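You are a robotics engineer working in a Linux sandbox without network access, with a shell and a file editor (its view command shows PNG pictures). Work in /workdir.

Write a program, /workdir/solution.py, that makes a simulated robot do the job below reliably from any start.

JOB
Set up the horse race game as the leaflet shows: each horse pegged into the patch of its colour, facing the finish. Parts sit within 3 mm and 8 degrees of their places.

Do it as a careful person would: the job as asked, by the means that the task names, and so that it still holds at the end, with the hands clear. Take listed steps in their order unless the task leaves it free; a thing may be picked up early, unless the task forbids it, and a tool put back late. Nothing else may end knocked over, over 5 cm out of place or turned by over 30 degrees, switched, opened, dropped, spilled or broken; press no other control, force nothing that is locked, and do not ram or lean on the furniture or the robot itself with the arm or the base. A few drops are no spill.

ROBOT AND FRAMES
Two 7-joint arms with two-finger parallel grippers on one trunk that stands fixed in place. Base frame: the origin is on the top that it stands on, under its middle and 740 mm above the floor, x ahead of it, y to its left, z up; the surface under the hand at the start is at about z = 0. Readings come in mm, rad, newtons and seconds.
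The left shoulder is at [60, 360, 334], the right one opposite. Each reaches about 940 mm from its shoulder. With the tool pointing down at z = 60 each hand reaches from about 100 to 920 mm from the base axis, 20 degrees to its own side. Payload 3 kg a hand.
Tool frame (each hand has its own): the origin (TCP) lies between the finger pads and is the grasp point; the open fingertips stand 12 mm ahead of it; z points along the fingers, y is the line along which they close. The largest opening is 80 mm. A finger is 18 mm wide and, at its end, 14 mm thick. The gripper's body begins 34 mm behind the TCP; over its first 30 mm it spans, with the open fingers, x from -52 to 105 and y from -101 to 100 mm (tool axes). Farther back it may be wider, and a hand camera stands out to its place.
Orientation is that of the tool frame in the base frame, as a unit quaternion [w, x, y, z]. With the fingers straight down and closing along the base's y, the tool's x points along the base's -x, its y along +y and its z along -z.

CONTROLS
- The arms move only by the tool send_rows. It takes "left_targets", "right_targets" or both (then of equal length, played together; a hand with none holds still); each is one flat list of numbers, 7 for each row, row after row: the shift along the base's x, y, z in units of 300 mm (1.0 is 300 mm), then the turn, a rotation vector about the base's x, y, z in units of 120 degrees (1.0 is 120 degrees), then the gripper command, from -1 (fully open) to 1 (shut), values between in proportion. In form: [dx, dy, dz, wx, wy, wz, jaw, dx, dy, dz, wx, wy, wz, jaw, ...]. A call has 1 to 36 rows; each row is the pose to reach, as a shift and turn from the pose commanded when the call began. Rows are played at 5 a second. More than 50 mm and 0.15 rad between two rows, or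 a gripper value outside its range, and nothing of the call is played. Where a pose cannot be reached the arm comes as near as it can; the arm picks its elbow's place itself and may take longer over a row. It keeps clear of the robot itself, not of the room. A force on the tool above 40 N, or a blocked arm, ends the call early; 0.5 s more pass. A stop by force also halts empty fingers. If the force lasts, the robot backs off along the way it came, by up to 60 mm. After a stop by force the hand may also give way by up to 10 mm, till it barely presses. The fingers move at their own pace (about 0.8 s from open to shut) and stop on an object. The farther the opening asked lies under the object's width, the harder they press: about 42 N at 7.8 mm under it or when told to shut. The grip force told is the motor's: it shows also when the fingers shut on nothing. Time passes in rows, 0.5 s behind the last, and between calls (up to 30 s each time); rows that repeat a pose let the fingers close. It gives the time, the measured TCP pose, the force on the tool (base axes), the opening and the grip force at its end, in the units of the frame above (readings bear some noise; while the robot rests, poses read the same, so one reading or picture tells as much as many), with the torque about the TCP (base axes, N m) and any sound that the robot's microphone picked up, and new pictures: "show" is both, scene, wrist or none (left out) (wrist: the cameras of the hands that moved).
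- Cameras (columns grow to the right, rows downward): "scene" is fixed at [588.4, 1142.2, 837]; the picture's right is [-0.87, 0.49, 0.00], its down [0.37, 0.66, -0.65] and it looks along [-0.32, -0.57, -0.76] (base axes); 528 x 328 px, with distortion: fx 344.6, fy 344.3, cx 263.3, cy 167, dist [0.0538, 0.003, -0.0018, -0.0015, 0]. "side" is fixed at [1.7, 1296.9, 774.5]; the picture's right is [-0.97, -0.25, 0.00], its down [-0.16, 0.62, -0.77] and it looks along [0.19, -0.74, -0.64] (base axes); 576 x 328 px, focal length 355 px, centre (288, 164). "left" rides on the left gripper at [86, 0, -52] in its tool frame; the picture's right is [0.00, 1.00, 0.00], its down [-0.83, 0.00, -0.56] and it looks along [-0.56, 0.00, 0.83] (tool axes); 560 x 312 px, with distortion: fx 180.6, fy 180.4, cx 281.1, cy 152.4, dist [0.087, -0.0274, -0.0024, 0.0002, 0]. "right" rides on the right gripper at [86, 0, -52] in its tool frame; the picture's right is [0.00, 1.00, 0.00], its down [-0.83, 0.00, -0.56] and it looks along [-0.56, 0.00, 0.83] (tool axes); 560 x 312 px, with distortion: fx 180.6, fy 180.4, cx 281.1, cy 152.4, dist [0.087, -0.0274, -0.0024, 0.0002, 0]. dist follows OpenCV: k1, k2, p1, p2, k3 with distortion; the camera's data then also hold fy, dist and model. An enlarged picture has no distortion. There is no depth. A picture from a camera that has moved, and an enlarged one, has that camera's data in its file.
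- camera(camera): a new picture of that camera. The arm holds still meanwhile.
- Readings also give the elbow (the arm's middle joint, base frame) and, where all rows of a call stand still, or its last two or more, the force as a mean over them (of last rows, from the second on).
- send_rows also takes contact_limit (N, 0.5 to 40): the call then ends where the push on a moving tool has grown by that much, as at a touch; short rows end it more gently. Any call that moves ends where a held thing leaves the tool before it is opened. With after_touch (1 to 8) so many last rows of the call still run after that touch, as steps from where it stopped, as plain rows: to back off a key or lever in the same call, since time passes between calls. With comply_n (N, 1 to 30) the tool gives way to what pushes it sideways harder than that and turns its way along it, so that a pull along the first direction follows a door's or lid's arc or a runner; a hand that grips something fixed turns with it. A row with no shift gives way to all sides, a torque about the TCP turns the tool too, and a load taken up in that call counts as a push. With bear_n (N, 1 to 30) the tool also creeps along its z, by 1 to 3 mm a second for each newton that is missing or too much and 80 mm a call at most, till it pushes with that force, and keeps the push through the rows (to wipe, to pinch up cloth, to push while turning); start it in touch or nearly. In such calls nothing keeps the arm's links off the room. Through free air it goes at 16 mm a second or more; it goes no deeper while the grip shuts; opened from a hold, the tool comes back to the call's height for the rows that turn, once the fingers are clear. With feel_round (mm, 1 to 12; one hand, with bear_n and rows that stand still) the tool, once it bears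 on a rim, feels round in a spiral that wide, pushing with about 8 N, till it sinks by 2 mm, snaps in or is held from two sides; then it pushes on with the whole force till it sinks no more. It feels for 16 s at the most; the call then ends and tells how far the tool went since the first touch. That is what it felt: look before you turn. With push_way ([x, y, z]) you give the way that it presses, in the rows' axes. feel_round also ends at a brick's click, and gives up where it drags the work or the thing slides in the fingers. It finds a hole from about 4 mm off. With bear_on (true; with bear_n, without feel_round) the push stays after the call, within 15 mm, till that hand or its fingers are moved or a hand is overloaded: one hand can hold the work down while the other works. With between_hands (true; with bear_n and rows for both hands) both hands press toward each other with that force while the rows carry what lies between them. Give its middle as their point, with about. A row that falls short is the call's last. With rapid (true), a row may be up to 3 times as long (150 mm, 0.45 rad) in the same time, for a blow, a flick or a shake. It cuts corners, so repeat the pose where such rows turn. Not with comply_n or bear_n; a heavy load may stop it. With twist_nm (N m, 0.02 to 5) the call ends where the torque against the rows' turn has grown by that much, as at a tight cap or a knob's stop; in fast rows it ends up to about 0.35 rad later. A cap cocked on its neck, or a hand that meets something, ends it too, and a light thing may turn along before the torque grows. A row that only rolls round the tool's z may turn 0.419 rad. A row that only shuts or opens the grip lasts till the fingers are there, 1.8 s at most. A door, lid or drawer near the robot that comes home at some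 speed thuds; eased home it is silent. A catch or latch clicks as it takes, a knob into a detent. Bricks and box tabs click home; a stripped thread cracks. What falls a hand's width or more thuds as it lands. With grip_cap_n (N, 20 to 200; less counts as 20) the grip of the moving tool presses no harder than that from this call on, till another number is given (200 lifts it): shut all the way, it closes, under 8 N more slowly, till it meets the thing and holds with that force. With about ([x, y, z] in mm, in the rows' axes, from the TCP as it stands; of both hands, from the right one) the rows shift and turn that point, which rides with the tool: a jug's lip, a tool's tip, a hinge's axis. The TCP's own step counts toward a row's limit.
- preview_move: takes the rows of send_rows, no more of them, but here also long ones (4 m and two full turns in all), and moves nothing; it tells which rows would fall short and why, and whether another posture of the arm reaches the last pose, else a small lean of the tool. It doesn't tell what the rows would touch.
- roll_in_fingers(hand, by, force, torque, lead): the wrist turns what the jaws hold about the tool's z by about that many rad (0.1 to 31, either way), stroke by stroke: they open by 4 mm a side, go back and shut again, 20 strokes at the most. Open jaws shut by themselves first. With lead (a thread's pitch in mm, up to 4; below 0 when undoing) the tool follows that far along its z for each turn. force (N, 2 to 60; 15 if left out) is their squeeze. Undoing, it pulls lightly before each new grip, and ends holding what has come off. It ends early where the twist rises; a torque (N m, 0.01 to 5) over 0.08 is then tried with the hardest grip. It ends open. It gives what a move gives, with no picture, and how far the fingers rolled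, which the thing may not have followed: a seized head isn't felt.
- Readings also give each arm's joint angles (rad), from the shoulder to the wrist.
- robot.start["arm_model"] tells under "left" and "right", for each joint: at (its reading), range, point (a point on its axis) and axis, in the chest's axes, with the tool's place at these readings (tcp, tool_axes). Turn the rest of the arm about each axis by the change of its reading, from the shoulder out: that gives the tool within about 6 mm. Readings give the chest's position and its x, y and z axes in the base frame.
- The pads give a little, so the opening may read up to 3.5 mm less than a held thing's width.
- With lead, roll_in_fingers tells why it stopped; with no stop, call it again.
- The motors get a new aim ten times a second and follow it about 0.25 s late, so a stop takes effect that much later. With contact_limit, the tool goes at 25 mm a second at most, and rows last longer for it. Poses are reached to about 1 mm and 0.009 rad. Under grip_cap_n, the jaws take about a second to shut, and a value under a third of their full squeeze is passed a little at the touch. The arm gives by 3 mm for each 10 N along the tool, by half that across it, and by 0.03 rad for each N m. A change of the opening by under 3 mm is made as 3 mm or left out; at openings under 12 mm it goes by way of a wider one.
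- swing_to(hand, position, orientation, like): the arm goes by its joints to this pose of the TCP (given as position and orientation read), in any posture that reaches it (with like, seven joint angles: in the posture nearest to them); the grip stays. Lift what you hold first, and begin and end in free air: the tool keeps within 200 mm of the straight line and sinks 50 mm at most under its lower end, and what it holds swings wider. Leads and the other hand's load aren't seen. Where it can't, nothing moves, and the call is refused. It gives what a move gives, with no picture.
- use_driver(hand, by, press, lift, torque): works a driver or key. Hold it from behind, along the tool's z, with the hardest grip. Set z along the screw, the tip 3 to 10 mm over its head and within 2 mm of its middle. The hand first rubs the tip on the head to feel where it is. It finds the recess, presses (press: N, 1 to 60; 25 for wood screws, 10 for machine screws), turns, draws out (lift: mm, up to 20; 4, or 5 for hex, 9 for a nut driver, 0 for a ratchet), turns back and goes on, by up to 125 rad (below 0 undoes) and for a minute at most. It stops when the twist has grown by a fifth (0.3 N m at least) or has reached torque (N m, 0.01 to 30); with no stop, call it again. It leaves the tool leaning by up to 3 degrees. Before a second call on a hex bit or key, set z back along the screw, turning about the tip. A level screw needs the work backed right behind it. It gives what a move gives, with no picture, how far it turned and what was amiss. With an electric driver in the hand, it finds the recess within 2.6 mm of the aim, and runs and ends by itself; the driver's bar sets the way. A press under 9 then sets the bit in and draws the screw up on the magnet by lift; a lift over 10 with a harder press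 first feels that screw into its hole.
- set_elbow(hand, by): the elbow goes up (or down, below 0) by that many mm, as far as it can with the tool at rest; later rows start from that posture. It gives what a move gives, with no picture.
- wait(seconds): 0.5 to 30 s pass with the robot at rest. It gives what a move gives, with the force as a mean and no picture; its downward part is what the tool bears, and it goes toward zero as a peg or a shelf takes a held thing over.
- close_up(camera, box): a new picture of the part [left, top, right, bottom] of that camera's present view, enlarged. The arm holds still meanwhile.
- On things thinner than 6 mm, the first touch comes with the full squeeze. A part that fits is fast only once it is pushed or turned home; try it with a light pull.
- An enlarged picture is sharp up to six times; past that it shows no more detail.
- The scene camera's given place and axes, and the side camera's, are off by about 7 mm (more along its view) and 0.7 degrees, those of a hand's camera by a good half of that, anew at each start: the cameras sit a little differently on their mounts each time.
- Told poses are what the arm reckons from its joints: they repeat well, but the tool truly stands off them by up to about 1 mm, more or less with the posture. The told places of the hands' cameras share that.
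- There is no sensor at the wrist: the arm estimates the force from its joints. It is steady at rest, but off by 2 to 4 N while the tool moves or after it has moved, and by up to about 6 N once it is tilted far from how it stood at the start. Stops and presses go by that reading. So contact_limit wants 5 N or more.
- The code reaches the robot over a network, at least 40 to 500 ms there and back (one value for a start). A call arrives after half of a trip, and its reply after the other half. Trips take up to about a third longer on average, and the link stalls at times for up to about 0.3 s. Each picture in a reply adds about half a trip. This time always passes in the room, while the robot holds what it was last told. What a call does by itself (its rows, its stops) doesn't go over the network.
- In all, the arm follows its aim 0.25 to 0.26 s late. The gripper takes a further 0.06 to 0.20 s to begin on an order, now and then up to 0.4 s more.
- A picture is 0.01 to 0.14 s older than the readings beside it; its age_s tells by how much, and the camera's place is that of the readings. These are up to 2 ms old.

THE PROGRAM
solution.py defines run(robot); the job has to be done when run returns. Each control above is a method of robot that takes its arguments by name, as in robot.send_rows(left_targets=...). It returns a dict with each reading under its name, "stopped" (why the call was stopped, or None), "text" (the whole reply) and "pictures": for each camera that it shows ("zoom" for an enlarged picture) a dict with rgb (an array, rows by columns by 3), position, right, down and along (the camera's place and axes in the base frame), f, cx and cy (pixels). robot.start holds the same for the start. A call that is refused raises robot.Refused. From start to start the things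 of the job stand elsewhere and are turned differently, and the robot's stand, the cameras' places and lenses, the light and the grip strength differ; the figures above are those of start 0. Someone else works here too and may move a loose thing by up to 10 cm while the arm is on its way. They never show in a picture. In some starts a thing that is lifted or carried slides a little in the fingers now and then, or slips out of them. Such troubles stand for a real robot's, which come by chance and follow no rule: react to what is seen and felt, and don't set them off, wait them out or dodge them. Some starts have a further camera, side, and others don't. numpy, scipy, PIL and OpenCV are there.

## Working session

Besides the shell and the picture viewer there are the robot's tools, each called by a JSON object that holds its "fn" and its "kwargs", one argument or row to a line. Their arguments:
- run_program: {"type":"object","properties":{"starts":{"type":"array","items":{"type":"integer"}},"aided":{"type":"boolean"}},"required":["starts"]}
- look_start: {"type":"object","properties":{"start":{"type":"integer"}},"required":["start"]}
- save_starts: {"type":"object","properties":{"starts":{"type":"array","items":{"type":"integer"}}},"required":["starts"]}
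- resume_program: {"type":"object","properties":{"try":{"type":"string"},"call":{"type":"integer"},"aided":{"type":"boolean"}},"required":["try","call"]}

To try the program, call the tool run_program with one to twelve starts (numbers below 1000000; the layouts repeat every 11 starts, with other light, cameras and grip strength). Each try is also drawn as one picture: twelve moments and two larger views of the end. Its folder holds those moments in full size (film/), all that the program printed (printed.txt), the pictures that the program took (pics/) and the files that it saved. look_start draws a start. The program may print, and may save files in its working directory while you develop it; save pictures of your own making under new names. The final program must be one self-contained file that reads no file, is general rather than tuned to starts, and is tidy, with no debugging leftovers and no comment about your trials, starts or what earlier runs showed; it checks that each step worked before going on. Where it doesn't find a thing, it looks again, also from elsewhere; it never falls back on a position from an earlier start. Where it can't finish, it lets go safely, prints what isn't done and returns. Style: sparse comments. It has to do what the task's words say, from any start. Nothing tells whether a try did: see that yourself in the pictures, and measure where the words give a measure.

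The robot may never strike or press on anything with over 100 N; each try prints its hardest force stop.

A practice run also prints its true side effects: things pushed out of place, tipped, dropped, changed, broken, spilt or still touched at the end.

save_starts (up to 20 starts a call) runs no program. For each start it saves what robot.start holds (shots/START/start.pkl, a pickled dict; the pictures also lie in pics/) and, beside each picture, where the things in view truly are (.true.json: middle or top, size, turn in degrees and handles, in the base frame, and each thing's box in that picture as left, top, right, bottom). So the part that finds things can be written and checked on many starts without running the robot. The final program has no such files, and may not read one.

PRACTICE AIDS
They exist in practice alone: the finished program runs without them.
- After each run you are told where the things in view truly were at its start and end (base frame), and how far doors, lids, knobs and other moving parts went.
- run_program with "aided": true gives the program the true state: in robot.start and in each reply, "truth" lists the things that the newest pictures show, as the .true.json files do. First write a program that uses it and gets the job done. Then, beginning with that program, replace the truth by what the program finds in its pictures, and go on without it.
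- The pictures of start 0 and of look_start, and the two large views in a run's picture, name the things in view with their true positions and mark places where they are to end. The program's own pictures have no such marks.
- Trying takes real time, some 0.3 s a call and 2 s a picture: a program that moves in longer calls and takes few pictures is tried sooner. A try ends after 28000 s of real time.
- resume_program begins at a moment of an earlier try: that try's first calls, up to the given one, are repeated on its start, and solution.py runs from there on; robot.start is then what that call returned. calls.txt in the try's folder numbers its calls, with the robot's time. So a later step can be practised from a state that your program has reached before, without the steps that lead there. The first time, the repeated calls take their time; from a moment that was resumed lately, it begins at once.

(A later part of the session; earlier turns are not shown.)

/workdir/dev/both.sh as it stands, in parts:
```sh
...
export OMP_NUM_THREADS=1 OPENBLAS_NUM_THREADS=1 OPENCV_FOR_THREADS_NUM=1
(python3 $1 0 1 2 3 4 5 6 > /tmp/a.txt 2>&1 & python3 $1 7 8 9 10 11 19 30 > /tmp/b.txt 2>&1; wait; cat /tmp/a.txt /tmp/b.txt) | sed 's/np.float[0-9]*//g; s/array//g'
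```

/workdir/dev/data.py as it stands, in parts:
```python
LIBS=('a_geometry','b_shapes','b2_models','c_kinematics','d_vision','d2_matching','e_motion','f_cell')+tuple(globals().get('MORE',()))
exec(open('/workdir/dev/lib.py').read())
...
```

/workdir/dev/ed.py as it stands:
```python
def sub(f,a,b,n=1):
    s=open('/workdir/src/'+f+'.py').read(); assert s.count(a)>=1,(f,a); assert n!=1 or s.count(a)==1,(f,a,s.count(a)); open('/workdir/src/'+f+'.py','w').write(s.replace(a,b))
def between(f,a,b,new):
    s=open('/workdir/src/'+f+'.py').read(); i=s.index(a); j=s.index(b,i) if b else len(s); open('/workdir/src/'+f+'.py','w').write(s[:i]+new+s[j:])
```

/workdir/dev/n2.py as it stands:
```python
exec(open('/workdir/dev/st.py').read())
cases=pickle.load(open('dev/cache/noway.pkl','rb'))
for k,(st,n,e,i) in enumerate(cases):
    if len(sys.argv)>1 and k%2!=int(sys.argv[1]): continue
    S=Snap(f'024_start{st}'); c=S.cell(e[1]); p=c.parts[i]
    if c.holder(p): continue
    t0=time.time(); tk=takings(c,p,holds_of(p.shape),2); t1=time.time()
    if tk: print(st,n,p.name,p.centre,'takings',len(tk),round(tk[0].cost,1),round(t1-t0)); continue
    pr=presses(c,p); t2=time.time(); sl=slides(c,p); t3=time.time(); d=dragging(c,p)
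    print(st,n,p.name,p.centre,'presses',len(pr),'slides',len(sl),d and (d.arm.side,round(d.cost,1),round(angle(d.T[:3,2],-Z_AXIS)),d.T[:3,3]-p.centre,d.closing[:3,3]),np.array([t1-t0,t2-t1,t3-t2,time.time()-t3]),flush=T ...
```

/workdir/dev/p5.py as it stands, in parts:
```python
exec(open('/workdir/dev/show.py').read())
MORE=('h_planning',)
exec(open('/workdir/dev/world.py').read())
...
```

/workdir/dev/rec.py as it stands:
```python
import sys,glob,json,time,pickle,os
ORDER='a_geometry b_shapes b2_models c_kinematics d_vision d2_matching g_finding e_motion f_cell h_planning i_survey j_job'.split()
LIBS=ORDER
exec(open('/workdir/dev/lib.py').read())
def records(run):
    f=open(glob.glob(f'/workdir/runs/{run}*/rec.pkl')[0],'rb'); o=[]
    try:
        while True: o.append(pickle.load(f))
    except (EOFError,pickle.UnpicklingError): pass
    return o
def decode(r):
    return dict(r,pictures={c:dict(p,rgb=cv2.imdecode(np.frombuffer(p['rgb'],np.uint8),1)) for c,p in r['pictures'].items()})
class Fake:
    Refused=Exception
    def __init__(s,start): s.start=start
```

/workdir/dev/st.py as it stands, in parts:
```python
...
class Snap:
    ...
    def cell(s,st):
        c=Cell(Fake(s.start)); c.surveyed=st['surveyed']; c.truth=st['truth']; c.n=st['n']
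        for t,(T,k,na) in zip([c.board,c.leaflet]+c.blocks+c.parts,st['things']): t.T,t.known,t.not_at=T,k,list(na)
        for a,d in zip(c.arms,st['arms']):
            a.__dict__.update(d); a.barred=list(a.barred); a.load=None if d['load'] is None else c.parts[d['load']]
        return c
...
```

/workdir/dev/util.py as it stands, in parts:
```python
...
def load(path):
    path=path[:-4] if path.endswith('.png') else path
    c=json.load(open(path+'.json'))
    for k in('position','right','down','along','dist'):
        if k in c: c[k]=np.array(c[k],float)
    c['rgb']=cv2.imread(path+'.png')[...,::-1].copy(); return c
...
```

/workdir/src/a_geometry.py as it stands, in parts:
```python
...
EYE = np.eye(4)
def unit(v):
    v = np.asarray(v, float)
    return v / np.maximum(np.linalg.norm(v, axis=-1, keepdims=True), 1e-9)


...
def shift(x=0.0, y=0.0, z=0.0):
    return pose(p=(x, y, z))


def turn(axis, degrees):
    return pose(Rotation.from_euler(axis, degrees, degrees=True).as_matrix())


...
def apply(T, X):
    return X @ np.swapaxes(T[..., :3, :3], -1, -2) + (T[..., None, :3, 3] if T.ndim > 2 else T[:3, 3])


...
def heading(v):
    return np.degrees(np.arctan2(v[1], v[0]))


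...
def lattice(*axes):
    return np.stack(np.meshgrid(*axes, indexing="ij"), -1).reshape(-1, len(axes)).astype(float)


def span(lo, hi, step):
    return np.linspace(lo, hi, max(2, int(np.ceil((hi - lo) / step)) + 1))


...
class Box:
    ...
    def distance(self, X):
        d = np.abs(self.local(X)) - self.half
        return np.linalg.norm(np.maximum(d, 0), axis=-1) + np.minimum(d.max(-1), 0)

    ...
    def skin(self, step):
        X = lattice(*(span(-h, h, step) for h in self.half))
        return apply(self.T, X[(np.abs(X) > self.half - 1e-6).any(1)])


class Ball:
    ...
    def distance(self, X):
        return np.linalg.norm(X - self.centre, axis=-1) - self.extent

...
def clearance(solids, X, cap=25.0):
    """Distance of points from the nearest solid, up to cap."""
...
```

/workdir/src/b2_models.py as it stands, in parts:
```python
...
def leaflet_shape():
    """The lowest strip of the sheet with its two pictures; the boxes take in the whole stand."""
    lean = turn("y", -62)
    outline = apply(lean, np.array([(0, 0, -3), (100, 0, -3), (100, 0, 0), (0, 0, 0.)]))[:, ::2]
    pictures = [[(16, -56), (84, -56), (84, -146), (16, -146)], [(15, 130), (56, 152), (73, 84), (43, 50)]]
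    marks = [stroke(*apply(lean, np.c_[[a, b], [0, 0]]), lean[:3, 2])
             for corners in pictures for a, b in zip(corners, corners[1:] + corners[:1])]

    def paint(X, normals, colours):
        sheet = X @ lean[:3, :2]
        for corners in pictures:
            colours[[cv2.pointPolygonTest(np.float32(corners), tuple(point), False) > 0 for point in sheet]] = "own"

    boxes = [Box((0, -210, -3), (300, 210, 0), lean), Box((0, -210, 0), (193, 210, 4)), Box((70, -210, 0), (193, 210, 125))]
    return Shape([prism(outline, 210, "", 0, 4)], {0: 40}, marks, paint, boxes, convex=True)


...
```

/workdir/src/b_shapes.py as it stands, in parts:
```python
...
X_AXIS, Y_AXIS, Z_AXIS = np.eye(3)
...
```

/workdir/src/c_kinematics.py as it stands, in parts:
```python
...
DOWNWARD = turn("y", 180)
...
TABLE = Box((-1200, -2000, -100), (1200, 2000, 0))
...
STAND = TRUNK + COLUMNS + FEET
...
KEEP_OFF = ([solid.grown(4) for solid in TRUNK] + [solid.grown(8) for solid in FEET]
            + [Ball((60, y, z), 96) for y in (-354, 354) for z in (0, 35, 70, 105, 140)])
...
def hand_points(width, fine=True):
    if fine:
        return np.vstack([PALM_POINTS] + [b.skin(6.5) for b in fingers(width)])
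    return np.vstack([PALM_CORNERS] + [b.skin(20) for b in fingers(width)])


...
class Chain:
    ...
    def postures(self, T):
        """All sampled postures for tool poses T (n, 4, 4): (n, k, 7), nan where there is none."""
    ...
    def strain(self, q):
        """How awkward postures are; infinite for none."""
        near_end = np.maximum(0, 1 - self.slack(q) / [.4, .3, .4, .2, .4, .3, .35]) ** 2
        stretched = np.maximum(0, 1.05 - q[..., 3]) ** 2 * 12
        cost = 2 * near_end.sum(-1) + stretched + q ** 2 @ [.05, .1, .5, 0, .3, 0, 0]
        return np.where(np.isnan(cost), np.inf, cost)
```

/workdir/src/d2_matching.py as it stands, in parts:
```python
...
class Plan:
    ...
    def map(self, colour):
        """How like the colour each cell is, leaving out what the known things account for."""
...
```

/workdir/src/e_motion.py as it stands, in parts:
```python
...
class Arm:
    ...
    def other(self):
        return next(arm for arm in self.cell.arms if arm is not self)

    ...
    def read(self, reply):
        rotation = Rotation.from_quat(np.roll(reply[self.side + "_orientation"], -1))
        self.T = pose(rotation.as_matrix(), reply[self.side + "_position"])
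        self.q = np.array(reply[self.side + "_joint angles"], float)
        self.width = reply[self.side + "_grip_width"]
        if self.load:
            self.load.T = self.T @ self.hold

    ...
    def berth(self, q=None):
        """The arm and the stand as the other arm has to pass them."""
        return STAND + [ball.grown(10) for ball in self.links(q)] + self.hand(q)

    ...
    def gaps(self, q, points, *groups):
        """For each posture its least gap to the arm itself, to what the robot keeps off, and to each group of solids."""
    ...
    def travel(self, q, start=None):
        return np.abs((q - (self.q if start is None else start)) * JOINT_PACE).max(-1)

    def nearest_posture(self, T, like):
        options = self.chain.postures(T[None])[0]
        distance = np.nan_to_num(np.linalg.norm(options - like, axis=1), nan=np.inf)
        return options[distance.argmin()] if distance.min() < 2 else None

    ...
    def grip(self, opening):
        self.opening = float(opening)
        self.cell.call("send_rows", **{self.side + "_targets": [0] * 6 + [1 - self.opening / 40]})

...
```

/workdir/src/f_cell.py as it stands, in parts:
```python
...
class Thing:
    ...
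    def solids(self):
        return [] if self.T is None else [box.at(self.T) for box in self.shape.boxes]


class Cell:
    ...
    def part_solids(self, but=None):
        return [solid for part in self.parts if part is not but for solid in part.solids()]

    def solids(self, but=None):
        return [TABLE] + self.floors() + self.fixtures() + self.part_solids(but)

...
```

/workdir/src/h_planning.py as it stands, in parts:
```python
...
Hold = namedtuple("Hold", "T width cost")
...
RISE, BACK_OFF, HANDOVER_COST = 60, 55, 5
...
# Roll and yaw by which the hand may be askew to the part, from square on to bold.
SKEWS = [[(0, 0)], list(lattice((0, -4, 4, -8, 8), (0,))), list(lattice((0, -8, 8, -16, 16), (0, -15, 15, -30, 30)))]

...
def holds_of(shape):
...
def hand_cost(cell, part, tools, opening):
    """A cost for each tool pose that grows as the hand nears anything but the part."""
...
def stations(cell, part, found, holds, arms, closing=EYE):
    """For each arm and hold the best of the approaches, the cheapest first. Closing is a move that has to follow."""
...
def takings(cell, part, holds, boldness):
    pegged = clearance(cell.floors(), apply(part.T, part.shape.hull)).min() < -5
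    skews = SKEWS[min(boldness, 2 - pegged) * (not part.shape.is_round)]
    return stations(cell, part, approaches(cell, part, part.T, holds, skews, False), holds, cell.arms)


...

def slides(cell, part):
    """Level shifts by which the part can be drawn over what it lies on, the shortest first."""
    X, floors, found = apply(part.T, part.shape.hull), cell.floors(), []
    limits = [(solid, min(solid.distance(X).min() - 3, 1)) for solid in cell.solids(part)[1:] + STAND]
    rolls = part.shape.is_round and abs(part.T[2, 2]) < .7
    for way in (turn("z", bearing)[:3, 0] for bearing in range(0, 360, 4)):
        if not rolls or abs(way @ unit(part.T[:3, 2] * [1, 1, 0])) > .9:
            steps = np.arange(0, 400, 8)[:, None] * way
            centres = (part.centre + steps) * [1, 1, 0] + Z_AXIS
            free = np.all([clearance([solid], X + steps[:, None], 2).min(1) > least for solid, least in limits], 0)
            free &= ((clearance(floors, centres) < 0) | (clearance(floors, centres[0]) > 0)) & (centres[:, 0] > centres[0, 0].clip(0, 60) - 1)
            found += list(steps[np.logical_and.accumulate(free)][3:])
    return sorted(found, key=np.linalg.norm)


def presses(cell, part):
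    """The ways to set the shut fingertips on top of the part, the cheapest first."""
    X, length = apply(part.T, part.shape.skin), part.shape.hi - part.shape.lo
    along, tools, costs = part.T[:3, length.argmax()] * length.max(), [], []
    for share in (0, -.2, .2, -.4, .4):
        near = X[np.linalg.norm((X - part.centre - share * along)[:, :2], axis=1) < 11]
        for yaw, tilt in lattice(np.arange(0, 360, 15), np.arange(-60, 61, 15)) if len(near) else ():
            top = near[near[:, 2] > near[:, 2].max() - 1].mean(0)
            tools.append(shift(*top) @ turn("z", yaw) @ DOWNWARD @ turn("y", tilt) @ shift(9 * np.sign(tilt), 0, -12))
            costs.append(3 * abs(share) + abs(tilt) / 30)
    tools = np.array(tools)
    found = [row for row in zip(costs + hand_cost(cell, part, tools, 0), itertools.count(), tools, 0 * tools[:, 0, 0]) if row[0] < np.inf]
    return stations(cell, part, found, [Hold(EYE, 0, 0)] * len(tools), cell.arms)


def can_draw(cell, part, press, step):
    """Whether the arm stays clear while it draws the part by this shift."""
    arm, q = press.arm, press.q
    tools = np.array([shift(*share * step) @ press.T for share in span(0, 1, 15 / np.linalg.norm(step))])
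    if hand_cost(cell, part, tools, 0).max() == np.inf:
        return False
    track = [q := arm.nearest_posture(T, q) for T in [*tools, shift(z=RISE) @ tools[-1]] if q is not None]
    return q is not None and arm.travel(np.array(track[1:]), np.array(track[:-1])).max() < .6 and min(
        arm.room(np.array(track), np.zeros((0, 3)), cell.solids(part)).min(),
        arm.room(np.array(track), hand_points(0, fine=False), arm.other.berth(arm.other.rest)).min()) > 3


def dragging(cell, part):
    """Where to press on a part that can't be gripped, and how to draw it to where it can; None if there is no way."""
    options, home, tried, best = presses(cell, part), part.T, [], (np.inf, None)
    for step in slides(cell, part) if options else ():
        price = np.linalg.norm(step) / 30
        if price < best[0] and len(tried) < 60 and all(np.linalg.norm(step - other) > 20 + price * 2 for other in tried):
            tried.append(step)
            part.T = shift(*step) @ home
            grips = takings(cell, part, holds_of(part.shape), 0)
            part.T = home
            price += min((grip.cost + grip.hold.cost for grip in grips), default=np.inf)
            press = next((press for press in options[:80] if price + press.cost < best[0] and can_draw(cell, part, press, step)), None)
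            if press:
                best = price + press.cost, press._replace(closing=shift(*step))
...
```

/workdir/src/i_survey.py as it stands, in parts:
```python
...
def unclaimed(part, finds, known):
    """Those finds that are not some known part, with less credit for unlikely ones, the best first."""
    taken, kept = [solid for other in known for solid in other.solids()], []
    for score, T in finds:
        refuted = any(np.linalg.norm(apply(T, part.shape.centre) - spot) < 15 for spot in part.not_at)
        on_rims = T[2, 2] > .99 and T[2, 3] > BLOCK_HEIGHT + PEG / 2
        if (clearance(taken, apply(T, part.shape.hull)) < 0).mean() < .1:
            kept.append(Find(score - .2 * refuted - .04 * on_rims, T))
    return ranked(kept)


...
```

```bash
cd /workdir; python3 - <<'E'
exec(open('dev/ed.py').read())
sub('i_survey',"if (clearance(taken, apply(T, part.shape.hull)) < 0).mean() < .1:","if (clearance(taken, apply(T, part.shape.skin[::7])) < .5).mean() < .15:")
sub('b2_models',"Box((0, -210, -3), (300, 210, 0), lean)","Box((0, -210, -24), (300, 210, 0), lean)")
E
cat > dev/n4.py <<'E'
exec(open('/workdir/dev/st.py').read())
cases=pickle.load(open('dev/cache/noway.pkl','rb'))
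st,n,e,i=[c for c in cases if c[:2]==(104,349)][0]
S=Snap(f'024_start{st}'); c=S.cell(e[1]); a=c.arms[0]
print(a.chain.low,a.chain.high)
np.set_printoptions(precision=2)
for r in (110,125,140,160,180):
  for tilt in (0,15,30,45,60,75):
    o=[]
    for name,R in (('cam out',turn('z',180)@DOWNWARD@turn('y',0)),('cam in',DOWNWARD),('side',turn('z',90)@DOWNWARD)):
        T=shift(60,360,25)@turn('z',90)@shift(r)@turn('y',tilt)@R
        q=a.chain.postures(T[None])[0]; s=a.chain.strain(q); k=np.isfinite(s)
        if not k.any(): o.append(name+' -'); continue
        g=a.gaps(q[k],hand_points(0,False),STAND,[TABLE]); j=np.argmax(g.min(1)-s[k])
        o.append(f'{name} n{k.sum()} s{s[k][j]:.1f} {g[j].round()} {q[k][j]}')
    print(r,tilt,T[:3,2],' | '.join(o))
E
python3 dev/n4.py
```

```text
[-2.9 -1.7 -2.9  0.1 -2.9 -0.6 -3.6] [2.9 1.7 2.9 3.  2.9 3.1 2.1]
110 0 [-0.  0. -1.] cam out - | cam in - | side -
110 15 [-0.   -0.26 -0.97] cam out n10 s2.3 [ 46. -17.   0.  11.] [-1.38  0.4  -0.43  2.89 -2.51 -0.17 -0.87] | cam in n8 s2.3 [ 40. -65. -41.  11.] [-1.76  0.4   0.43  2.89  2.51 -0.17 -2.27] | side n10 s2.3 [  3. -64. -46.  10.] [-1.38  0.4  -0.43  2.89 -2.51 -0.17 -2.44]
110 30 [-0.   -0.5  -0.87] cam out n8 s3.4 [84. -7.  1. 10.] [-1.04  0.68 -0.66  2.72 -2.41 -0.52 -0.87] | cam in n6 s3.6 [ 35. -43. -14.  10.] [-2.11  0.68  0.66  2.72  2.41 -0.52 -2.27] | side n8 s3.4 [ 30. -48. -20.   6.] [-1.04  0.68 -0.66  2.72 -2.41 -0.52 -2.44]
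110 45 [-0.   -0.71 -0.71] cam out n9 s1.9 [ 32.  -8.   0. -13.] [-2.48  0.33  0.69  3.   -0.48  0.75 -2.81] | cam in n14 s1.4 [ 44. -15.   0.  10.] [-0.05  0.71 -1.02  2.94  0.99  1.08 -0.7 ] | side n9 s1.4 [ 54. -22.   2. -19.] [-0.05  0.71 -1.02  2.94  0.99  1.08  0.87]
110 60 [-0.   -0.87 -0.5 ] cam out n6 s0.1 [118.  -6.   2. -39.] [-1.57  0.39 -0.    2.84  0.    0.96 -3.14] | cam in n7 s0.1 [68. -6.  2.  2.] [-1.57  0.39 -0.    2.84  0.    0.96 -0.  ] | side n6 s0.1 [ 68.  -3.   5. -43.] [-1.57  0.39 -0.    2.84  0.    0.96  1.57]
110 75 [-0.   -0.97 -0.26] cam out n6 s0.2 [133.  -2.   6. -42.] [-1.57  0.58 -0.    2.66  0.    1.21 -3.14] | cam in n7 s0.2 [ 95.  -2.   6. -15.] [-1.57  0.58 -0.    2.66  0.    1.21 -0.  ] | side n6 s0.2 [ 89.  -5.   3. -46.] [-1.57  0.58 -0.    2.66  0.    1.21  1.57]
125 0 [-0.  0. -1.] cam out - | cam in - | side -
125 15 [-0.   -0.26 -0.97] cam out n14 s2.1 [60. -2. 15. 11.] [-1.32  0.42 -0.47  2.85 -2.48 -0.22 -0.87] | cam in n12 s2.2 [ 49. -52. -28.  11.] [-1.82  0.42  0.47  2.85  2.48 -0.22 -2.27] | side n14 s2.1 [ 16. -51. -32.  10.] [-1.32  0.42 -0.47  2.85 -2.48 -0.22 -2.44]
125 30 [-0.   -0.5  -0.87] cam out n4 s4.7 [95.  8. 16. 10.] [-1.3   0.62 -0.35  2.63 -2.78 -0.48 -0.44] | cam in n4 s4.8 [ 42. -28.  -0.  10.] [-1.85  0.62  0.35  2.63  2.78 -0.48 -2.7 ] | side n4 s4.7 [ 42. -33.  -8.   6.] [-1.3   0.62 -0.35  2.63 -2.78 -0.48 -2.01]
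125 45 [-0.   -0.71 -0.71] cam out n19 s1.1 [ 89.   7.  15. -13.] [-1.19  0.25 -0.3   2.97  0.17  0.72 -3.26] | cam in n24 s1.1 [55. -1. 15. 10.] [-0.38  0.47 -0.88  2.94  0.68  0.87 -0.49] | side n19 s1.1 [ 66.  -8.  11. -19.] [-0.38  0.47 -0.88  2.94  0.68  0.87  1.08]
125 60 [-0.   -0.87 -0.5 ] cam out n6 s0.1 [128.   7.  15. -39.] [-1.57  0.4  -0.    2.8   0.    0.99 -3.14] | cam in n7 s0.1 [80.  7. 15.  2.] [-1.57  0.4  -0.    2.8   0.    0.99 -0.  ] | side n6 s0.1 [ 79.   4.  14. -43.] [-1.57  0.4  -0.    2.8   0.    0.99  1.57]
125 75 [-0.   -0.97 -0.26] cam out n6 s0.2 [144.   8.  17. -42.] [-1.57  0.59 -0.    2.62  0.    1.25 -3.14] | cam in n7 s0.2 [107.   8.  17. -15.] [-1.57  0.59 -0.    2.62  0.    1.25 -0.  ] | side n6 s0.2 [101.   7.  18. -46.] [-1.57  0.59 -0.    2.62  0.    1.25  1.57]
140 0 [-0.  0. -1.] cam out n2 s3.5 [22. -1. 17. 13.] [-1.04  0.25 -0.19  2.98  2.62  0.09  0.87] | cam in n1 s3.5 [ 22. -59. -38.  13.] [-1.04  0.25 -0.19  2.98  2.62  0.09 -2.27] | side n2 s3.5 [  5. -52. -30.  13.] [-1.04  0.25 -0.19  2.98  2.62  0.09 -0.7 ]
140 15 [-0.   -0.26 -0.97] cam out n14 s1.9 [38. 12. 25. 11.] [-1.07  0.47 -0.76  2.88 -2.14 -0.31 -1.26] | cam in n12 s2.0 [ 54. -39. -14.  11.] [-2.07  0.47  0.76  2.88  2.14 -0.31 -1.88] | side n14 s1.9 [ 30. -36. -18.  10.] [-1.07  0.47 -0.76  2.88 -2.14 -0.31 -2.83]
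140 30 [-0.   -0.5  -0.87] cam out n4 s5.0 [106.  23.  25.  10.] [-1.28  0.63 -0.36  2.58 -2.77 -0.52 -0.44] | cam in n4 s5.1 [ 52. -13.   8.  10.] [-1.87  0.63  0.36  2.58  2.77 -0.52 -2.7 ] | side n4 s5.0 [ 55. -18.   2.   6.] [-1.28  0.63 -0.36  2.58 -2.77 -0.52 -2.01]
140 45 [-0.   -0.71 -0.71] cam out n20 s0.6 [104.  22.  25. -13.] [-1.19  0.26 -0.31  2.93  0.17  0.75 -3.26] | cam in n25 s0.6 [66. 14. 25. 10.] [-1.19  0.26 -0.31  2.93  0.17  0.75 -0.12] | side n20 s0.6 [ 75.   7.  25. -19.] [-1.19  0.26 -0.31  2.93  0.17  0.75  1.45]
140 60 [-0.   -0.87 -0.5 ] cam out n6 s0.1 [139.  22.  25. -39.] [-1.57  0.41 -0.    2.75  0.    1.02 -3.14] | cam in n7 s0.1 [94. 22. 25.  2.] [-1.57  0.41 -0.    2.75  0.    1.02 -0.  ] | side n6 s0.1 [ 90.  19.  25. -43.] [-1.57  0.41 -0.    2.75  0.    1.02  1.57]
140 75 [-0.   -0.97 -0.26] cam out n6 s0.2 [155.  23.  25. -42.] [-1.57  0.59 -0.    2.58  0.    1.28 -3.14] | cam in n7 s0.2 [120.  23.  25. -15.] [-1.57  0.59 -0.    2.58  0.    1.28 -0.  ] | side n6 s0.2 [113.  22.  25. -46.] [-1.57  0.59 -0.    2.58  0.    1.28  1.57]
160 0 [-0.  0. -1.] cam out n6 s2.7 [46. 18. 25. 13.] [-1.16  0.26 -0.1   2.93  2.58  0.05  0.87] | cam in n5 s2.7 [ 46. -40. -20.  13.] [-1.16  0.26 -0.1   2.93  2.58  0.05 -2.27] | side n6 s2.7 [ 20. -32. -12.  13.] [-1.16  0.26 -0.1   2.93  2.58  0.05 -0.7 ]
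160 15 [-0.   -0.26 -0.97] cam out n10 s2.1 [49. 25. 25. 11.] [-0.95  0.54 -0.84  2.83 -2.09 -0.4  -1.26] | cam in n8 s2.2 [ 64. -19.   5.  11.] [-1.95  0.47  0.57  2.76  2.44 -0.32 -2.27] | side n10 s2.1 [ 49. -17.   2.  10.] [-0.95  0.54 -0.84  2.83 -2.09 -0.4  -2.83]
160 30 [-0.   -0.5  -0.87] cam out n1 s3.4 [-4. 25. 25. 10.] [ 0.02 -0.57 -2.04  2.97 -1.05  0.82 -2.44] | cam in n2 s1.9 [57.  6. 25. 10.] [-0.02  0.57 -1.11  2.97  1.05  0.82 -0.7 ] | side n1 s1.9 [57.  2. 22.  6.] [-0.02  0.57 -1.11  2.97  1.05  0.82  0.87]
160 45 [-0.   -0.71 -0.71] cam out n19 s0.2 [123.  25.  25. -13.] [-1.41  0.27 -0.14  2.88  0.07  0.79 -3.19] | cam in n23 s0.2 [83. 25. 25. 10.] [-1.41  0.27 -0.14  2.88  0.07  0.79 -0.05] | side n19 s0.2 [ 90.  25.  25. -19.] [-1.41  0.27 -0.14  2.88  0.07  0.79  1.52]
160 60 [-0.   -0.87 -0.5 ] cam out n6 s0.1 [154.  25.  25. -39.] [-1.57  0.43 -0.    2.7   0.    1.06 -3.14] | cam in n7 s0.1 [112.  25.  25.   2.] [-1.57  0.43 -0.    2.7   0.    1.06 -0.  ] | side n6 s0.1 [107.  25.  25. -43.] [-1.57  0.43 -0.    2.7   0.    1.06  1.57]
160 75 [-0.   -0.97 -0.26] cam out n6 s0.2 [171.  25.  25. -42.] [-1.57  0.61 -0.    2.52  0.    1.33 -3.14] | cam in n7 s0.2 [137.  25.  25. -15.] [-1.57  0.61 -0.    2.52  0.    1.33 -0.  ] | side n6 s0.2 [124.  25.  25. -46.] [-1.57  0.61 -0.    2.52  0.    1.33  1.57]
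180 0 [-0.  0. -1.] cam out n4 s2.1 [50. 25. 25. 13.] [-0.96  0.26 -0.21  2.94  2.29  0.07  1.26] | cam in n3 s2.1 [ 50. -21.  -3.  13.] [-0.96  0.26 -0.21  2.94  2.29  0.07 -1.88] | side n4 s2.1 [ 36. -12.   7.  13.] [-0.96  0.26 -0.21  2.94  2.29  0.07 -0.31]
180 15 [-0.   -0.26 -0.97] cam out n10 s2.2 [113.  25.  25.  11.] [-1.13  0.51 -0.61  2.7  -2.41 -0.37 -0.87] | cam in n8 s2.4 [75.  0. 20. 11.] [-2.01  0.51  0.61  2.7   2.41 -0.37 -2.27] | side n10 s2.2 [65.  3. 22. 10.] [-1.13  0.51 -0.61  2.7  -2.41 -0.37 -2.44]
180 30 [-0.   -0.5  -0.87] cam out n18 s1.4 [88. 25. 25. 10.] [-1.14  0.17 -0.36  3.    0.18  0.52 -3.26] | cam in n21 s1.3 [73. 25. 25. 10.] [-0.05  0.61 -1.11  2.92  1.03  0.86 -0.7 ] | side n18 s1.3 [73. 22. 25.  6.] [-0.05  0.61 -1.11  2.92  1.03  0.86  0.87]
180 45 [-0.   -0.71 -0.71] cam out n19 s0.1 [143.  25.  25. -13.] [-1.41  0.29 -0.14  2.82  0.07  0.82 -3.19] | cam in n23 s0.1 [101.  25.  25.  10.] [-1.41  0.29 -0.14  2.82  0.07  0.82 -0.05] | side n19 s0.1 [105.  25.  25. -19.] [-1.41  0.29 -0.14  2.82  0.07  0.82  1.52]
180 60 [-0.   -0.87 -0.5 ] cam out n6 s0.1 [170.  25.  25. -39.] [-1.57  0.45 -0.    2.64  0.    1.1  -3.14] | cam in n7 s0.1 [130.  25.  25.   2.] [-1.57  0.45 -0.    2.64  0.    1.1  -0.  ] | side n6 s0.1 [124.  25.  25. -43.] [-1.57  0.45 -0.    2.64  0.    1.1   1.57]
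180 75 [-0.   -0.97 -0.26] cam out n6 s0.2 [172.  25.  25. -42.] [-1.57  0.63 -0.    2.46  0.    1.37 -3.14] | cam in n7 s0.2 [155.  25.  25. -15.] [-1.57  0.63 -0.    2.46  0.    1.37 -0.  ] | side n6 s0.2 [122.  25.  25. -46.] [-1.57  0.63 -0.    2.46  0.    1.37  1.57]
```

```bash
cd /workdir; for d in runs/02[34]_start*; do awk -v d=$d '/DROP/{dr=$1} /plan /{pl=$0} /closed True/{cl=$2} /slipped out/{ if ($1-dr>3) {print d,$1,$2,"since close",$2-cl,$6,$8,$9, "|", substr(pl,18,60); w=1}} / found /{if(w){print "        ",substr($0,18,110); w=0}}' $d/log.txt; done | cut -c1-200
```

```text
runs/023_start3 108 182.8 since close 5.7 place blue horse |  plan blue horse [456.7 277.7  83. ] 0.0 [l c0.0 tilt0 roll-
runs/023_start3 455 614.7 since close 1.4 pick black horse |  plan black horse [437.9 501.9  24.7] 1.8 [l c0.1 tilt15 rol
           REFUSED swing_to left [472.5  10.7 184. ] it found no way there; nothing moved
runs/023_start7 214 453.6 since close 1.7 pick orange horse |  plan orange horse [400.1 635.7  34.7] 2.8 [l c0.5 tilt15 ro
           REFUSED swing_to left [281.2 509.5 103.9] it found no way there; nothing moved
runs/024_start101 237 369.5 since close 1.3 pick black horse |  plan black horse [376.9 651.7  24.7] 4.7 [l c0.2 tilt15 rol
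          found black horse [375.8 606.6   6.3] tilt 93 0 | true [ 2.2  1.4 -0.3] yaw -113.0 tilt 93
runs/024_start101 497 829.7 since close 7.9 hand_over fence slipped |  plan fence [ 229.4 -122.8   85.5] 10.6 <meet [489. 171. 254
          found fence [329.5 -16.7  28. ] tilt 90 0 | true [ 1.5 -0.3 -2. ] yaw -28.0 tilt 90
runs/024_start101 515 864.8 since close 7.4 hand_over fence slipped |  plan fence [330.7 -16.3  87. ] 10.6 <meet [451. 146. 254.] 
          found fence [330.8  15.1  42.5] tilt 180 1 | true [ 1.2  0.9 -0.5] yaw -24.0 tilt 180
runs/024_start104 764 1675.4 since close 97.2 set_aside fence slipped |  plan fence [395.3 308.9 173.8] 15.2 <meet [307. 317. 176.] 
          found fence [275.7 245.3  26. ] tilt 90 0 | true [-0.7  1.7  1. ] yaw -128.0 tilt 90
runs/024_start104 822 1819.7 since close 1.5 pick fence slipped |  plan fence [275.3 242.   26. ] 10.5 [r c0.3 tilt0 roll0 at[
          found fence [278.9 253.8  26. ] tilt 90 0 | true [ 0.1 -0.8  1. ] yaw -127.0 tilt 90
runs/024_start104 873 1943.1 since close 4.7 place fence slipped |  plan fence [268.4 101.4  89.6] 3.4 [l c3.4 tilt30 roll-0 at
          found fence [380.5 207.3  26. ] tilt 90 0 | true [-0.5  1.7  1. ] yaw -41.0 tilt 90
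runs/024_start104 996 2205.2 since close 1.5 pick post slipped |  plan post [415.6 148.9  58. ] 0.2 [r c0.1 tilt0 roll-0 at[-
          found post [414.8 150.4  59. ] tilt 0 0 | true [-0.8 -0.4 -1. ] yaw -93.0 tilt 0
runs/024_start104 1013 2251.7 since close 1.6 pick post slipped |  plan post [414.8 150.4  59. ] 0.2 [r c0.1 tilt0 roll-0 at[-
          found post [415.5 149.2  59. ] tilt 0 0 | true [-0.5 -0.2 -1. ] yaw -90.0 tilt 0
runs/024_start104 1093 2426.1 since close 1.6 pick beam slipped |  plan beam [270.9  -6.3  13. ] 1.1 [l c0.1 tilt0 roll0 at[-5
          found beam [275.5  -7.3  13. ] tilt 0 0 | true [-0.5  1.3  0. ] yaw -89.0 tilt 0
runs/024_start105 430 954.9 since close 9.7 place fence slipped |  plan fence [ 70.6 194.1  79. ] 6.0 [l c6.0 tilt45 roll0 at[
          found fence [162.  257.8  15.7] tilt 90 0 | true [-1.   2.2  1.3] yaw 53.0 tilt 90
runs/024_start105 486 1091.1 since close 14.1 hand_over fence slipped |  plan fence [123.1  14.3  64.3] 12.6 <meet [267. 198. 171.] 
          found fence [274.8 212.8  26. ] tilt 90 0 | true [0.2 0.2 1. ] yaw 171.0 tilt 90
runs/024_start108 176 292.6 since close 19.9 hand_over yellow horse |  plan yellow horse [390.6 385.6 188.6] 5.5 <meet [383. 371. 
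          found yellow horse [443.5 382.9  30.3] tilt 93 0 | true [-0.5  1.1 -2.3] yaw -117.0 tilt 93
runs/024_start109 98 196.3 since close 1.5 pick yellow horse |  plan yellow horse [132.8 167.1  24.6] 1.1 [r c0.4 tilt0 rol
          found yellow horse [ 59.7 223.2   6.3] tilt 93 0 | true [-0.7  2.8 -0.3] yaw -12.0 tilt 93
runs/024_start109 288 614.5 since close 6.2 place black horse |  plan black horse [301.9 409.2  84.1] 1.1 [l c1.1 tilt45 rol
          found black horse [387.2 382.4  16. ] tilt 87 0 | true [ 1.8 -1.4  1. ] yaw 69.0 tilt 87
runs/024_start109 345 783.8 since close 69.2 hand_over black horse |  plan black horse [387.5 -20.1 342.7] 5.6 <meet [483. -32. 1
          found black horse [386.8 -17.2  28.3] tilt 93 0 | true [ 0.2  0.2 -0.3] yaw 154.0 tilt 93
runs/024_start109 874 1856.9 since close 69.9 hand_over beam slipped |  plan beam [ 306.9 -145.2  148.3] 5.8 <meet [427. -75. 372.]
          found beam [485.5 -40.6  13. ] tilt 0 0 | true [-0.5  0.6  4. ] yaw 179.0 tilt 172
runs/024_start111 263 513.3 since close 77.5 hand_over red horse |  plan red horse [480.8 221.  340.4] 6.8 <meet [294. 210. 180
          found red horse [158.4  38.8   6.2] tilt 93 1 | true [2.6 1.2 5.8] yaw 64.0 tilt 95
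```

```bash
cd /workdir; python3 - <<'E'
exec(open('dev/ed.py').read())
between('h_planning','def presses(',None,'''def presses(cell, part):
    """The ways to set the shut fingertips on top of the part, the cheapest first."""
    X, tops = apply(part.T, part.shape.skin), []
    for spot in X[np.argsort(np.linalg.norm((X - part.centre)[:, :2], axis=1))[::9]]:
        near = X[np.linalg.norm((X - spot)[:, :2], axis=1) < 9]
        top = near[near[:, 2] > near[:, 2].max() - 1].mean(0)
        if all(np.linalg.norm(top - other) > 6 + part.shape.size / 10 for other in tops):
            tops.append(top)
    ways = [(np.linalg.norm((top - part.centre)[:2]) / 25 + (X[:, 2].max() - top[2]) / 5 + abs(tilt) / 30,
             shift(*top) @ turn("z", yaw) @ DOWNWARD @ turn("y", tilt) @ shift(9 * np.sign(tilt), 0, -12))
            for top in tops for yaw, tilt in lattice(np.arange(0, 360, 15), np.arange(-60, 61, 12))]
    costs, tools = map(np.array, zip(*ways))
    costs += hand_cost(cell, part, tools, 0)
    found = [(costs[i], i, tools[i], 0) for i in np.flatnonzero(costs < np.inf)]
    return stations(cell, part, found, [Hold(EYE, 0, 0)] * len(tools), cell.arms)


def can_draw(cell, part, press, step):
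    """Whether the arm stays clear while it draws the part by this shift."""
    arm, track = press.arm, [press.q]
    tools = np.array([shift(*share * step) @ press.T for share in span(0, 1, 15 / np.linalg.norm(step))])
    if hand_cost(cell, part, tools, 0).max() == np.inf:
        return False
    for T in [*tools, shift(z=RISE) @ tools[-1]]:
        track.append(arm.nearest_posture(T, track[-1]))
        if track[-1] is None or arm.travel(*track[-2:]) > .6:
            return False
    hand = hand_points(0, fine=False)
    return min(arm.room(track, hand[:0], cell.solids(part)).min(), arm.room(track, hand, arm.other.berth(arm.other.rest)).min()) > 2


def dragging(cell, part):
    """Where to press on a part that can't be gripped, and how to draw it to where it can or has more room; or None."""
    options, home, tried, best = presses(cell, part), part.T, [], (np.inf, None)
    for step in slides(cell, part) if options else ():
        price = np.linalg.norm(step) / 40
        if price < best[0] and all(np.linalg.norm(step - other) > 20 + 3 * price for other in tried):
            tried.append(step)
            part.T = shift(*step) @ home
            grips = takings(cell, part, holds_of(part.shape), 0)
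            room = clearance(cell.leaflet.solids() + KEEP_OFF, part.centre, 130) + clearance(cell.part_solids(part), part.centre, 50)
            part.T = home
            price += min([grip.cost + grip.hold.cost for grip in grips] + [20]) - room / 15 + 12
            press = next((press for press in options[:80] if price + press.cost < best[0] and can_draw(cell, part, press, step)), None)
            if press:
                best = price + press.cost, press._replace(closing=shift(*step))
    return best[1]
''')
sub('h_planning',"list(lattice((0, -8, 8, -16, 16), (0, -15, 15, -30, 30)))]","[*lattice((0, -8, 8, -16, 16), (0, -15, 15, -30, 30)), *lattice((-25, 25, -35, 35), (0,))]]")
E
export OMP_NUM_THREADS=1 OPENBLAS_NUM_THREADS=1; (python3 dev/n2.py 0 > /tmp/a.txt 2>&1 & python3 dev/n2.py 1 > /tmp/b.txt 2>&1; wait; cat /tmp/a.txt /tmp/b.txt) | sed 's/np.float[0-9]*//g; s/array//g'
```

```text
101 634 cup [494.1 210.9  11.7] presses 42 slides 121 ('left', (1.6), 12, ([ 11. , -18.9,  27. ]), ([  0.8, -24. ,   0. ])) [0.1 0.8 0.7 3.4]
102 424 post [488.5 -98.2   8. ] presses 139 slides 291 ('left', (1.3), 12, ([ 6. , -1.3, 20.3]), ([  23.4, -222.8,    0. ])) [0.1 0.9 0.8 3.2]
104 349 orange horse [ 61.5 479.5   6.3] presses 28 slides 534 ('left', (4.4), 60, ([-0.1, 11.1, 18.4]), ([  7.8, 223.9,   0. ])) [0.4 1.9 3.6 5.9]
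104 484 fence [360.8 100.7  30. ] takings 212 0.4 3
104 484 fence [216.9  71.4  30. ] takings 378 0.1 21
105 586 fence [479.2 220.6  20.1] presses 126 slides 197 ('left', (3.3), 0, ([-0.3, -0.3, 21.9]), ([  -9.2, -263.8,    0. ])) [1.8 1.3 4.8 8.9]
109 884 beam [485.5 -40.6  13. ] presses 155 slides 238 ('right', (2.0), 12, ([-13.2, -32.6,  26.4]), ([ -10.6, -303.8,    0. ])) [ 6.8  2.4  5.7 14.6]
110 450 fence [113.5 223.2   5. ] presses 16 slides 0 None [0.7 1.4 4.7 5.7]
110 943 beam [328.8 332.5  34.4] takings 134 8.8 9
111 617 fence [516.1  99.7  14.4] presses 144 slides 166 ('right', (2.9), 24, ([-2.5, 46.4, 36.7]), ([  -5.9, -167.9,    0. ])) [0.1 1.1 4.4 5.9]
102 405 post [444.6 -34.2  30. ] presses 732 slides 168 ('right', (1.6), 0, ([-11.9,  15.9,  18.2]), ([-51.8,  37.6,   0. ])) [0.4 1.7 0.9 6.6]
103 370 fence [181.6 374.3  27. ] presses 34 slides 450 ('right', (4.0), 48, ([ 22.5, -28.4,  18.7]), ([  65.9, -163.2,    0. ])) [ 4.7  3.7  4.2 14. ]
104 484 fence [448.3 491.2  36.8] presses 528 slides 340 ('left', (2.3), 12, ([-16.9, -36.4,  31.5]), ([ -20.8, -118.2,    0. ])) [ 2.1  1.5  5.  16.2]
104 484 fence [270.7 102.7  30. ] takings 337 0.1 4
105 440 fence [162.  257.8  15.7] presses 107 slides 513 ('right', (3.6), 24, ([26.3, 38.6, 30.8]), ([ -37.1, -114.1,    0. ])) [ 2.7  5.9  4.7 16.8]
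109 1007 post [ 356.5 -224.5    8. ] presses 12 slides 114 ('left', (3.2), 24, ([-32.9,   0.4,  23.2]), ([80.,  0.,  0.])) [0.  0.8 0.8 2.3]
110 577 fence [501.4 421.7   5. ] presses 43 slides 155 ('left', (1.0), 0, ([-15.9,  10. ,  16. ]), ([-12.3, 351.8,   0. ])) [0.4 1.6 4.2 7.1]
110 1315 post [150.  416.8   8. ] presses 1 slides 441 None [0.1 1.9 0.7 4.8]
```

```bash
cd /workdir; python3 - <<'E'
exec(open('dev/ed.py').read())
sub('h_planning',"""            price += min([grip.cost + grip.hold.cost for grip in grips] + [20]) - room / 15 + 12
""","""            price += min([grip.cost + grip.hold.cost for grip in grips] + [32 - room / 12]) + 3 - room / 60
""")
sub('h_planning',"""(turn("z", bearing)[:3, 0] for bearing in range(0, 360, 4)):""","""(cell.board.T @ turn("z", bearing) for bearing in np.arange(0, 360, 2.5)):""")
between('h_planning','def slides(','def presses(','''def slides(cell, part):
    """Level shifts by which the part can be drawn over what it lies on, the shortest first."""
    X, floors, found = apply(part.T, part.shape.hull), cell.floors(), []
    limits = [(solid, min(solid.distance(X).min() - 3, 1)) for solid in cell.solids(part)[1:] + STAND]
    rolls = part.shape.is_round and abs(part.T[2, 2]) < .7
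    for bearing in np.radians(heading(cell.board.T[:3, 0]) + np.arange(0, 360, 2.5)):
        way = np.array([np.cos(bearing), np.sin(bearing), 0])
        if not rolls or abs(way @ unit(part.T[:3, 2] * [1, 1, 0])) > .9:
            steps = np.arange(0, 400, 8)[:, None] * way
            feet = (part.centre + steps) * [1, 1, 0] + Z_AXIS
            free = ((clearance(floors, feet) < 0) | (clearance(floors, feet[0]) > 0)) & (feet[:, 0] >= min(feet[0, 0], 60))
            for solid, least in limits:
                free &= clearance([solid], X + steps[:, None], 2).min(1) > least
            found += list(steps[np.logical_and.accumulate(free)][3:])
    return sorted(found, key=np.linalg.norm)


''')
E
export OMP_NUM_THREADS=1 OPENBLAS_NUM_THREADS=1; (python3 dev/n2.py 0 > /tmp/a.txt 2>&1 & python3 dev/n2.py 1 > /tmp/b.txt 2>&1; wait; cat /tmp/a.txt /tmp/b.txt) | sed 's/np.float[0-9]*//g; s/array//g'
```

```text
101 634 cup [494.1 210.9  11.7] presses 42 slides 200 ('left', (1.6), 12, ([ 11. , -18.9,  27. ]), ([  1.8, -23.9,   0. ])) [0.1 0.8 1.  3.5]
102 424 post [488.5 -98.2   8. ] presses 139 slides 473 ('left', (1.3), 12, ([ 6. , -1.3, 20.3]), ([  -8.8, -135.7,    0. ])) [0.1 0.9 1.3 3.6]
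104 349 orange horse [ 61.5 479.5   6.3] presses 28 slides 847 ('left', (4.4), 60, ([-0.1, 11.1, 18.4]), ([ 43.1, 129. ,   0. ])) [0.4 2.  6.  9.1]
104 484 fence [360.8 100.7  30. ] takings 212 0.4 3
104 484 fence [216.9  71.4  30. ] takings 378 0.1 22
105 586 fence [479.2 220.6  20.1] presses 126 slides 343 ('left', (2.5), 12, ([ 6. , -0.3, 23.5]), ([ -1.1, -96. ,   0. ])) [ 1.7  1.3  7.7 11.1]
109 884 beam [485.5 -40.6  13. ] presses 155 slides 359 ('right', (1.5), 0, ([ 0.5, 35.1, 24.9]), ([  -5.5, -127.9,    0. ])) [ 6.7  2.3  9.2 16. ]
110 450 fence [113.5 223.2   5. ] presses 16 slides 0 None [0.7 1.4 7.8 8.8]
110 943 beam [328.8 332.5  34.4] takings 134 8.8 9
111 617 fence [516.1  99.7  14.4] presses 144 slides 273 ('right', (3.0), 24, ([-2.1, 44.7, 36.7]), ([   9.3, -191.8,    0. ])) [ 0.2  1.4  8.1 10. ]
102 405 post [444.6 -34.2  30. ] presses 732 slides 274 ('right', (1.6), 0, ([-11.9,  15.9,  18.2]), ([-41. ,  24.9,   0. ])) [0.4 1.6 1.2 7.1]
103 370 fence [181.6 374.3  27. ] presses 34 slides 718 ('right', (4.0), 48, ([ 22.5, -28.4,  18.7]), ([ 95.9, -57.8,   0. ])) [ 5.   3.8  7.6 17.2]
104 484 fence [448.3 491.2  36.8] presses 528 slides 549 ('left', (2.3), 12, ([-16.9, -36.4,  31.5]), ([ -19.8, -102.1,    0. ])) [ 2.   1.5  7.7 20.3]
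104 484 fence [270.7 102.7  30. ] takings 337 0.1 3
105 440 fence [162.  257.8  15.7] presses 107 slides 823 ('right', (3.6), 24, ([26.3, 38.6, 30.8]), ([  6.1, -79.8,   0. ])) [ 2.4  5.9  7.7 20.1]
109 1007 post [ 356.5 -224.5    8. ] presses 12 slides 183 ('left', (3.2), 24, ([-32.9,   0.4,  23.2]), ([111.9,   4.9,   0. ])) [0.  0.8 1.3 2.9]
110 577 fence [501.4 421.7   5. ] presses 43 slides 231 ('left', (1.0), 0, ([-15.9,  10. ,  16. ]), ([ -3.6, 296. ,   0. ])) [ 0.4  1.7  7.1 10.2]
110 1315 post [150.  416.8   8. ] presses 1 slides 713 None [0.1 2.2 1.4 6.3]
```

```bash
cd /workdir; cat > dev/n3.py <<'E'
exec(open('/workdir/dev/st.py').read())
cases=pickle.load(open('dev/cache/noway.pkl','rb'))
st,n,e,i=cases[0]
S=Snap(f'024_start{st}'); c=S.cell(e[1]); p=c.parts[i]; home=p.T
pr=presses(c,p); sl=slides(c,p); print(sl[-1], [s for s in sl if s[1]<0][-1],[s for s in sl if s[1]>0][-1])
for s in sl[::-12][:12]:
    p.T=shift(*s)@home; tk=takings(c,p,holds_of(p.shape),0); p.T=home
    print(s,len(tk),sum(can_draw(c,p,x,s) for x in pr), sum(hand_cost(c,p,np.array([shift(*k*s)@x.T for k in span(0,1,.05)]),0).max()<np.inf for x in pr))
for x in pr[:8]: print(x.arm.side,x.T[:3,3],x.T[:3,1].round(2).tolist(),x.T[:3,2].round(2).tolist())
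E
python3 dev/n3.py | sed 's/np.float[0-9]*//g; s/array//g'
```

```text
[  13.  -391.8    0. ] [  13.  -391.8    0. ] [  1.5 144.    0. ]
[  13.  -391.8    0. ] 55 0 0
[  11.4 -343.8    0. ] 40 0 0
[   9.8 -295.8    0. ] 10 2 2
[   8.2 -247.9    0. ] 0 12 12
[   6.6 -199.9    0. ] 0 38 38
[   5.  -151.9    0. ] 0 42 42
[  -1.3 -128.     0. ] 0 42 40
[   3.7 -111.9    0. ] 0 42 40
[  3.2 -95.9   0. ] 0 42 40
[  2.7 -80.    0. ] 0 42 40
[ 0.7 64.   0. ] 0 4 4
[  1.9 -56.    0. ] 0 42 40
left [505.1 192.   38.7] [0.0, 1.0, 0.0] [0.21, 0.0, -0.98]
right [505.1 192.   38.7] [0.0, 1.0, 0.0] [0.21, 0.0, -0.98]
left [502.  206.1  36.4] [-0.26, 0.97, 0.0] [0.2, 0.05, -0.98]
right [502.  206.1  36.4] [-0.26, 0.97, 0.0] [0.2, 0.05, -0.98]
left [497.1 223.6  35.3] [-0.26, 0.97, 0.0] [0.2, 0.05, -0.98]
right [497.1 223.6  35.3] [-0.26, 0.97, 0.0] [0.2, 0.05, -0.98]
left [491.  221.9  33.7] [0.0, 1.0, 0.0] [0.0, 0.0, -1.0]
right [502.1 192.   39.7] [0.0, 1.0, 0.0] [0.41, 0.0, -0.91]
```

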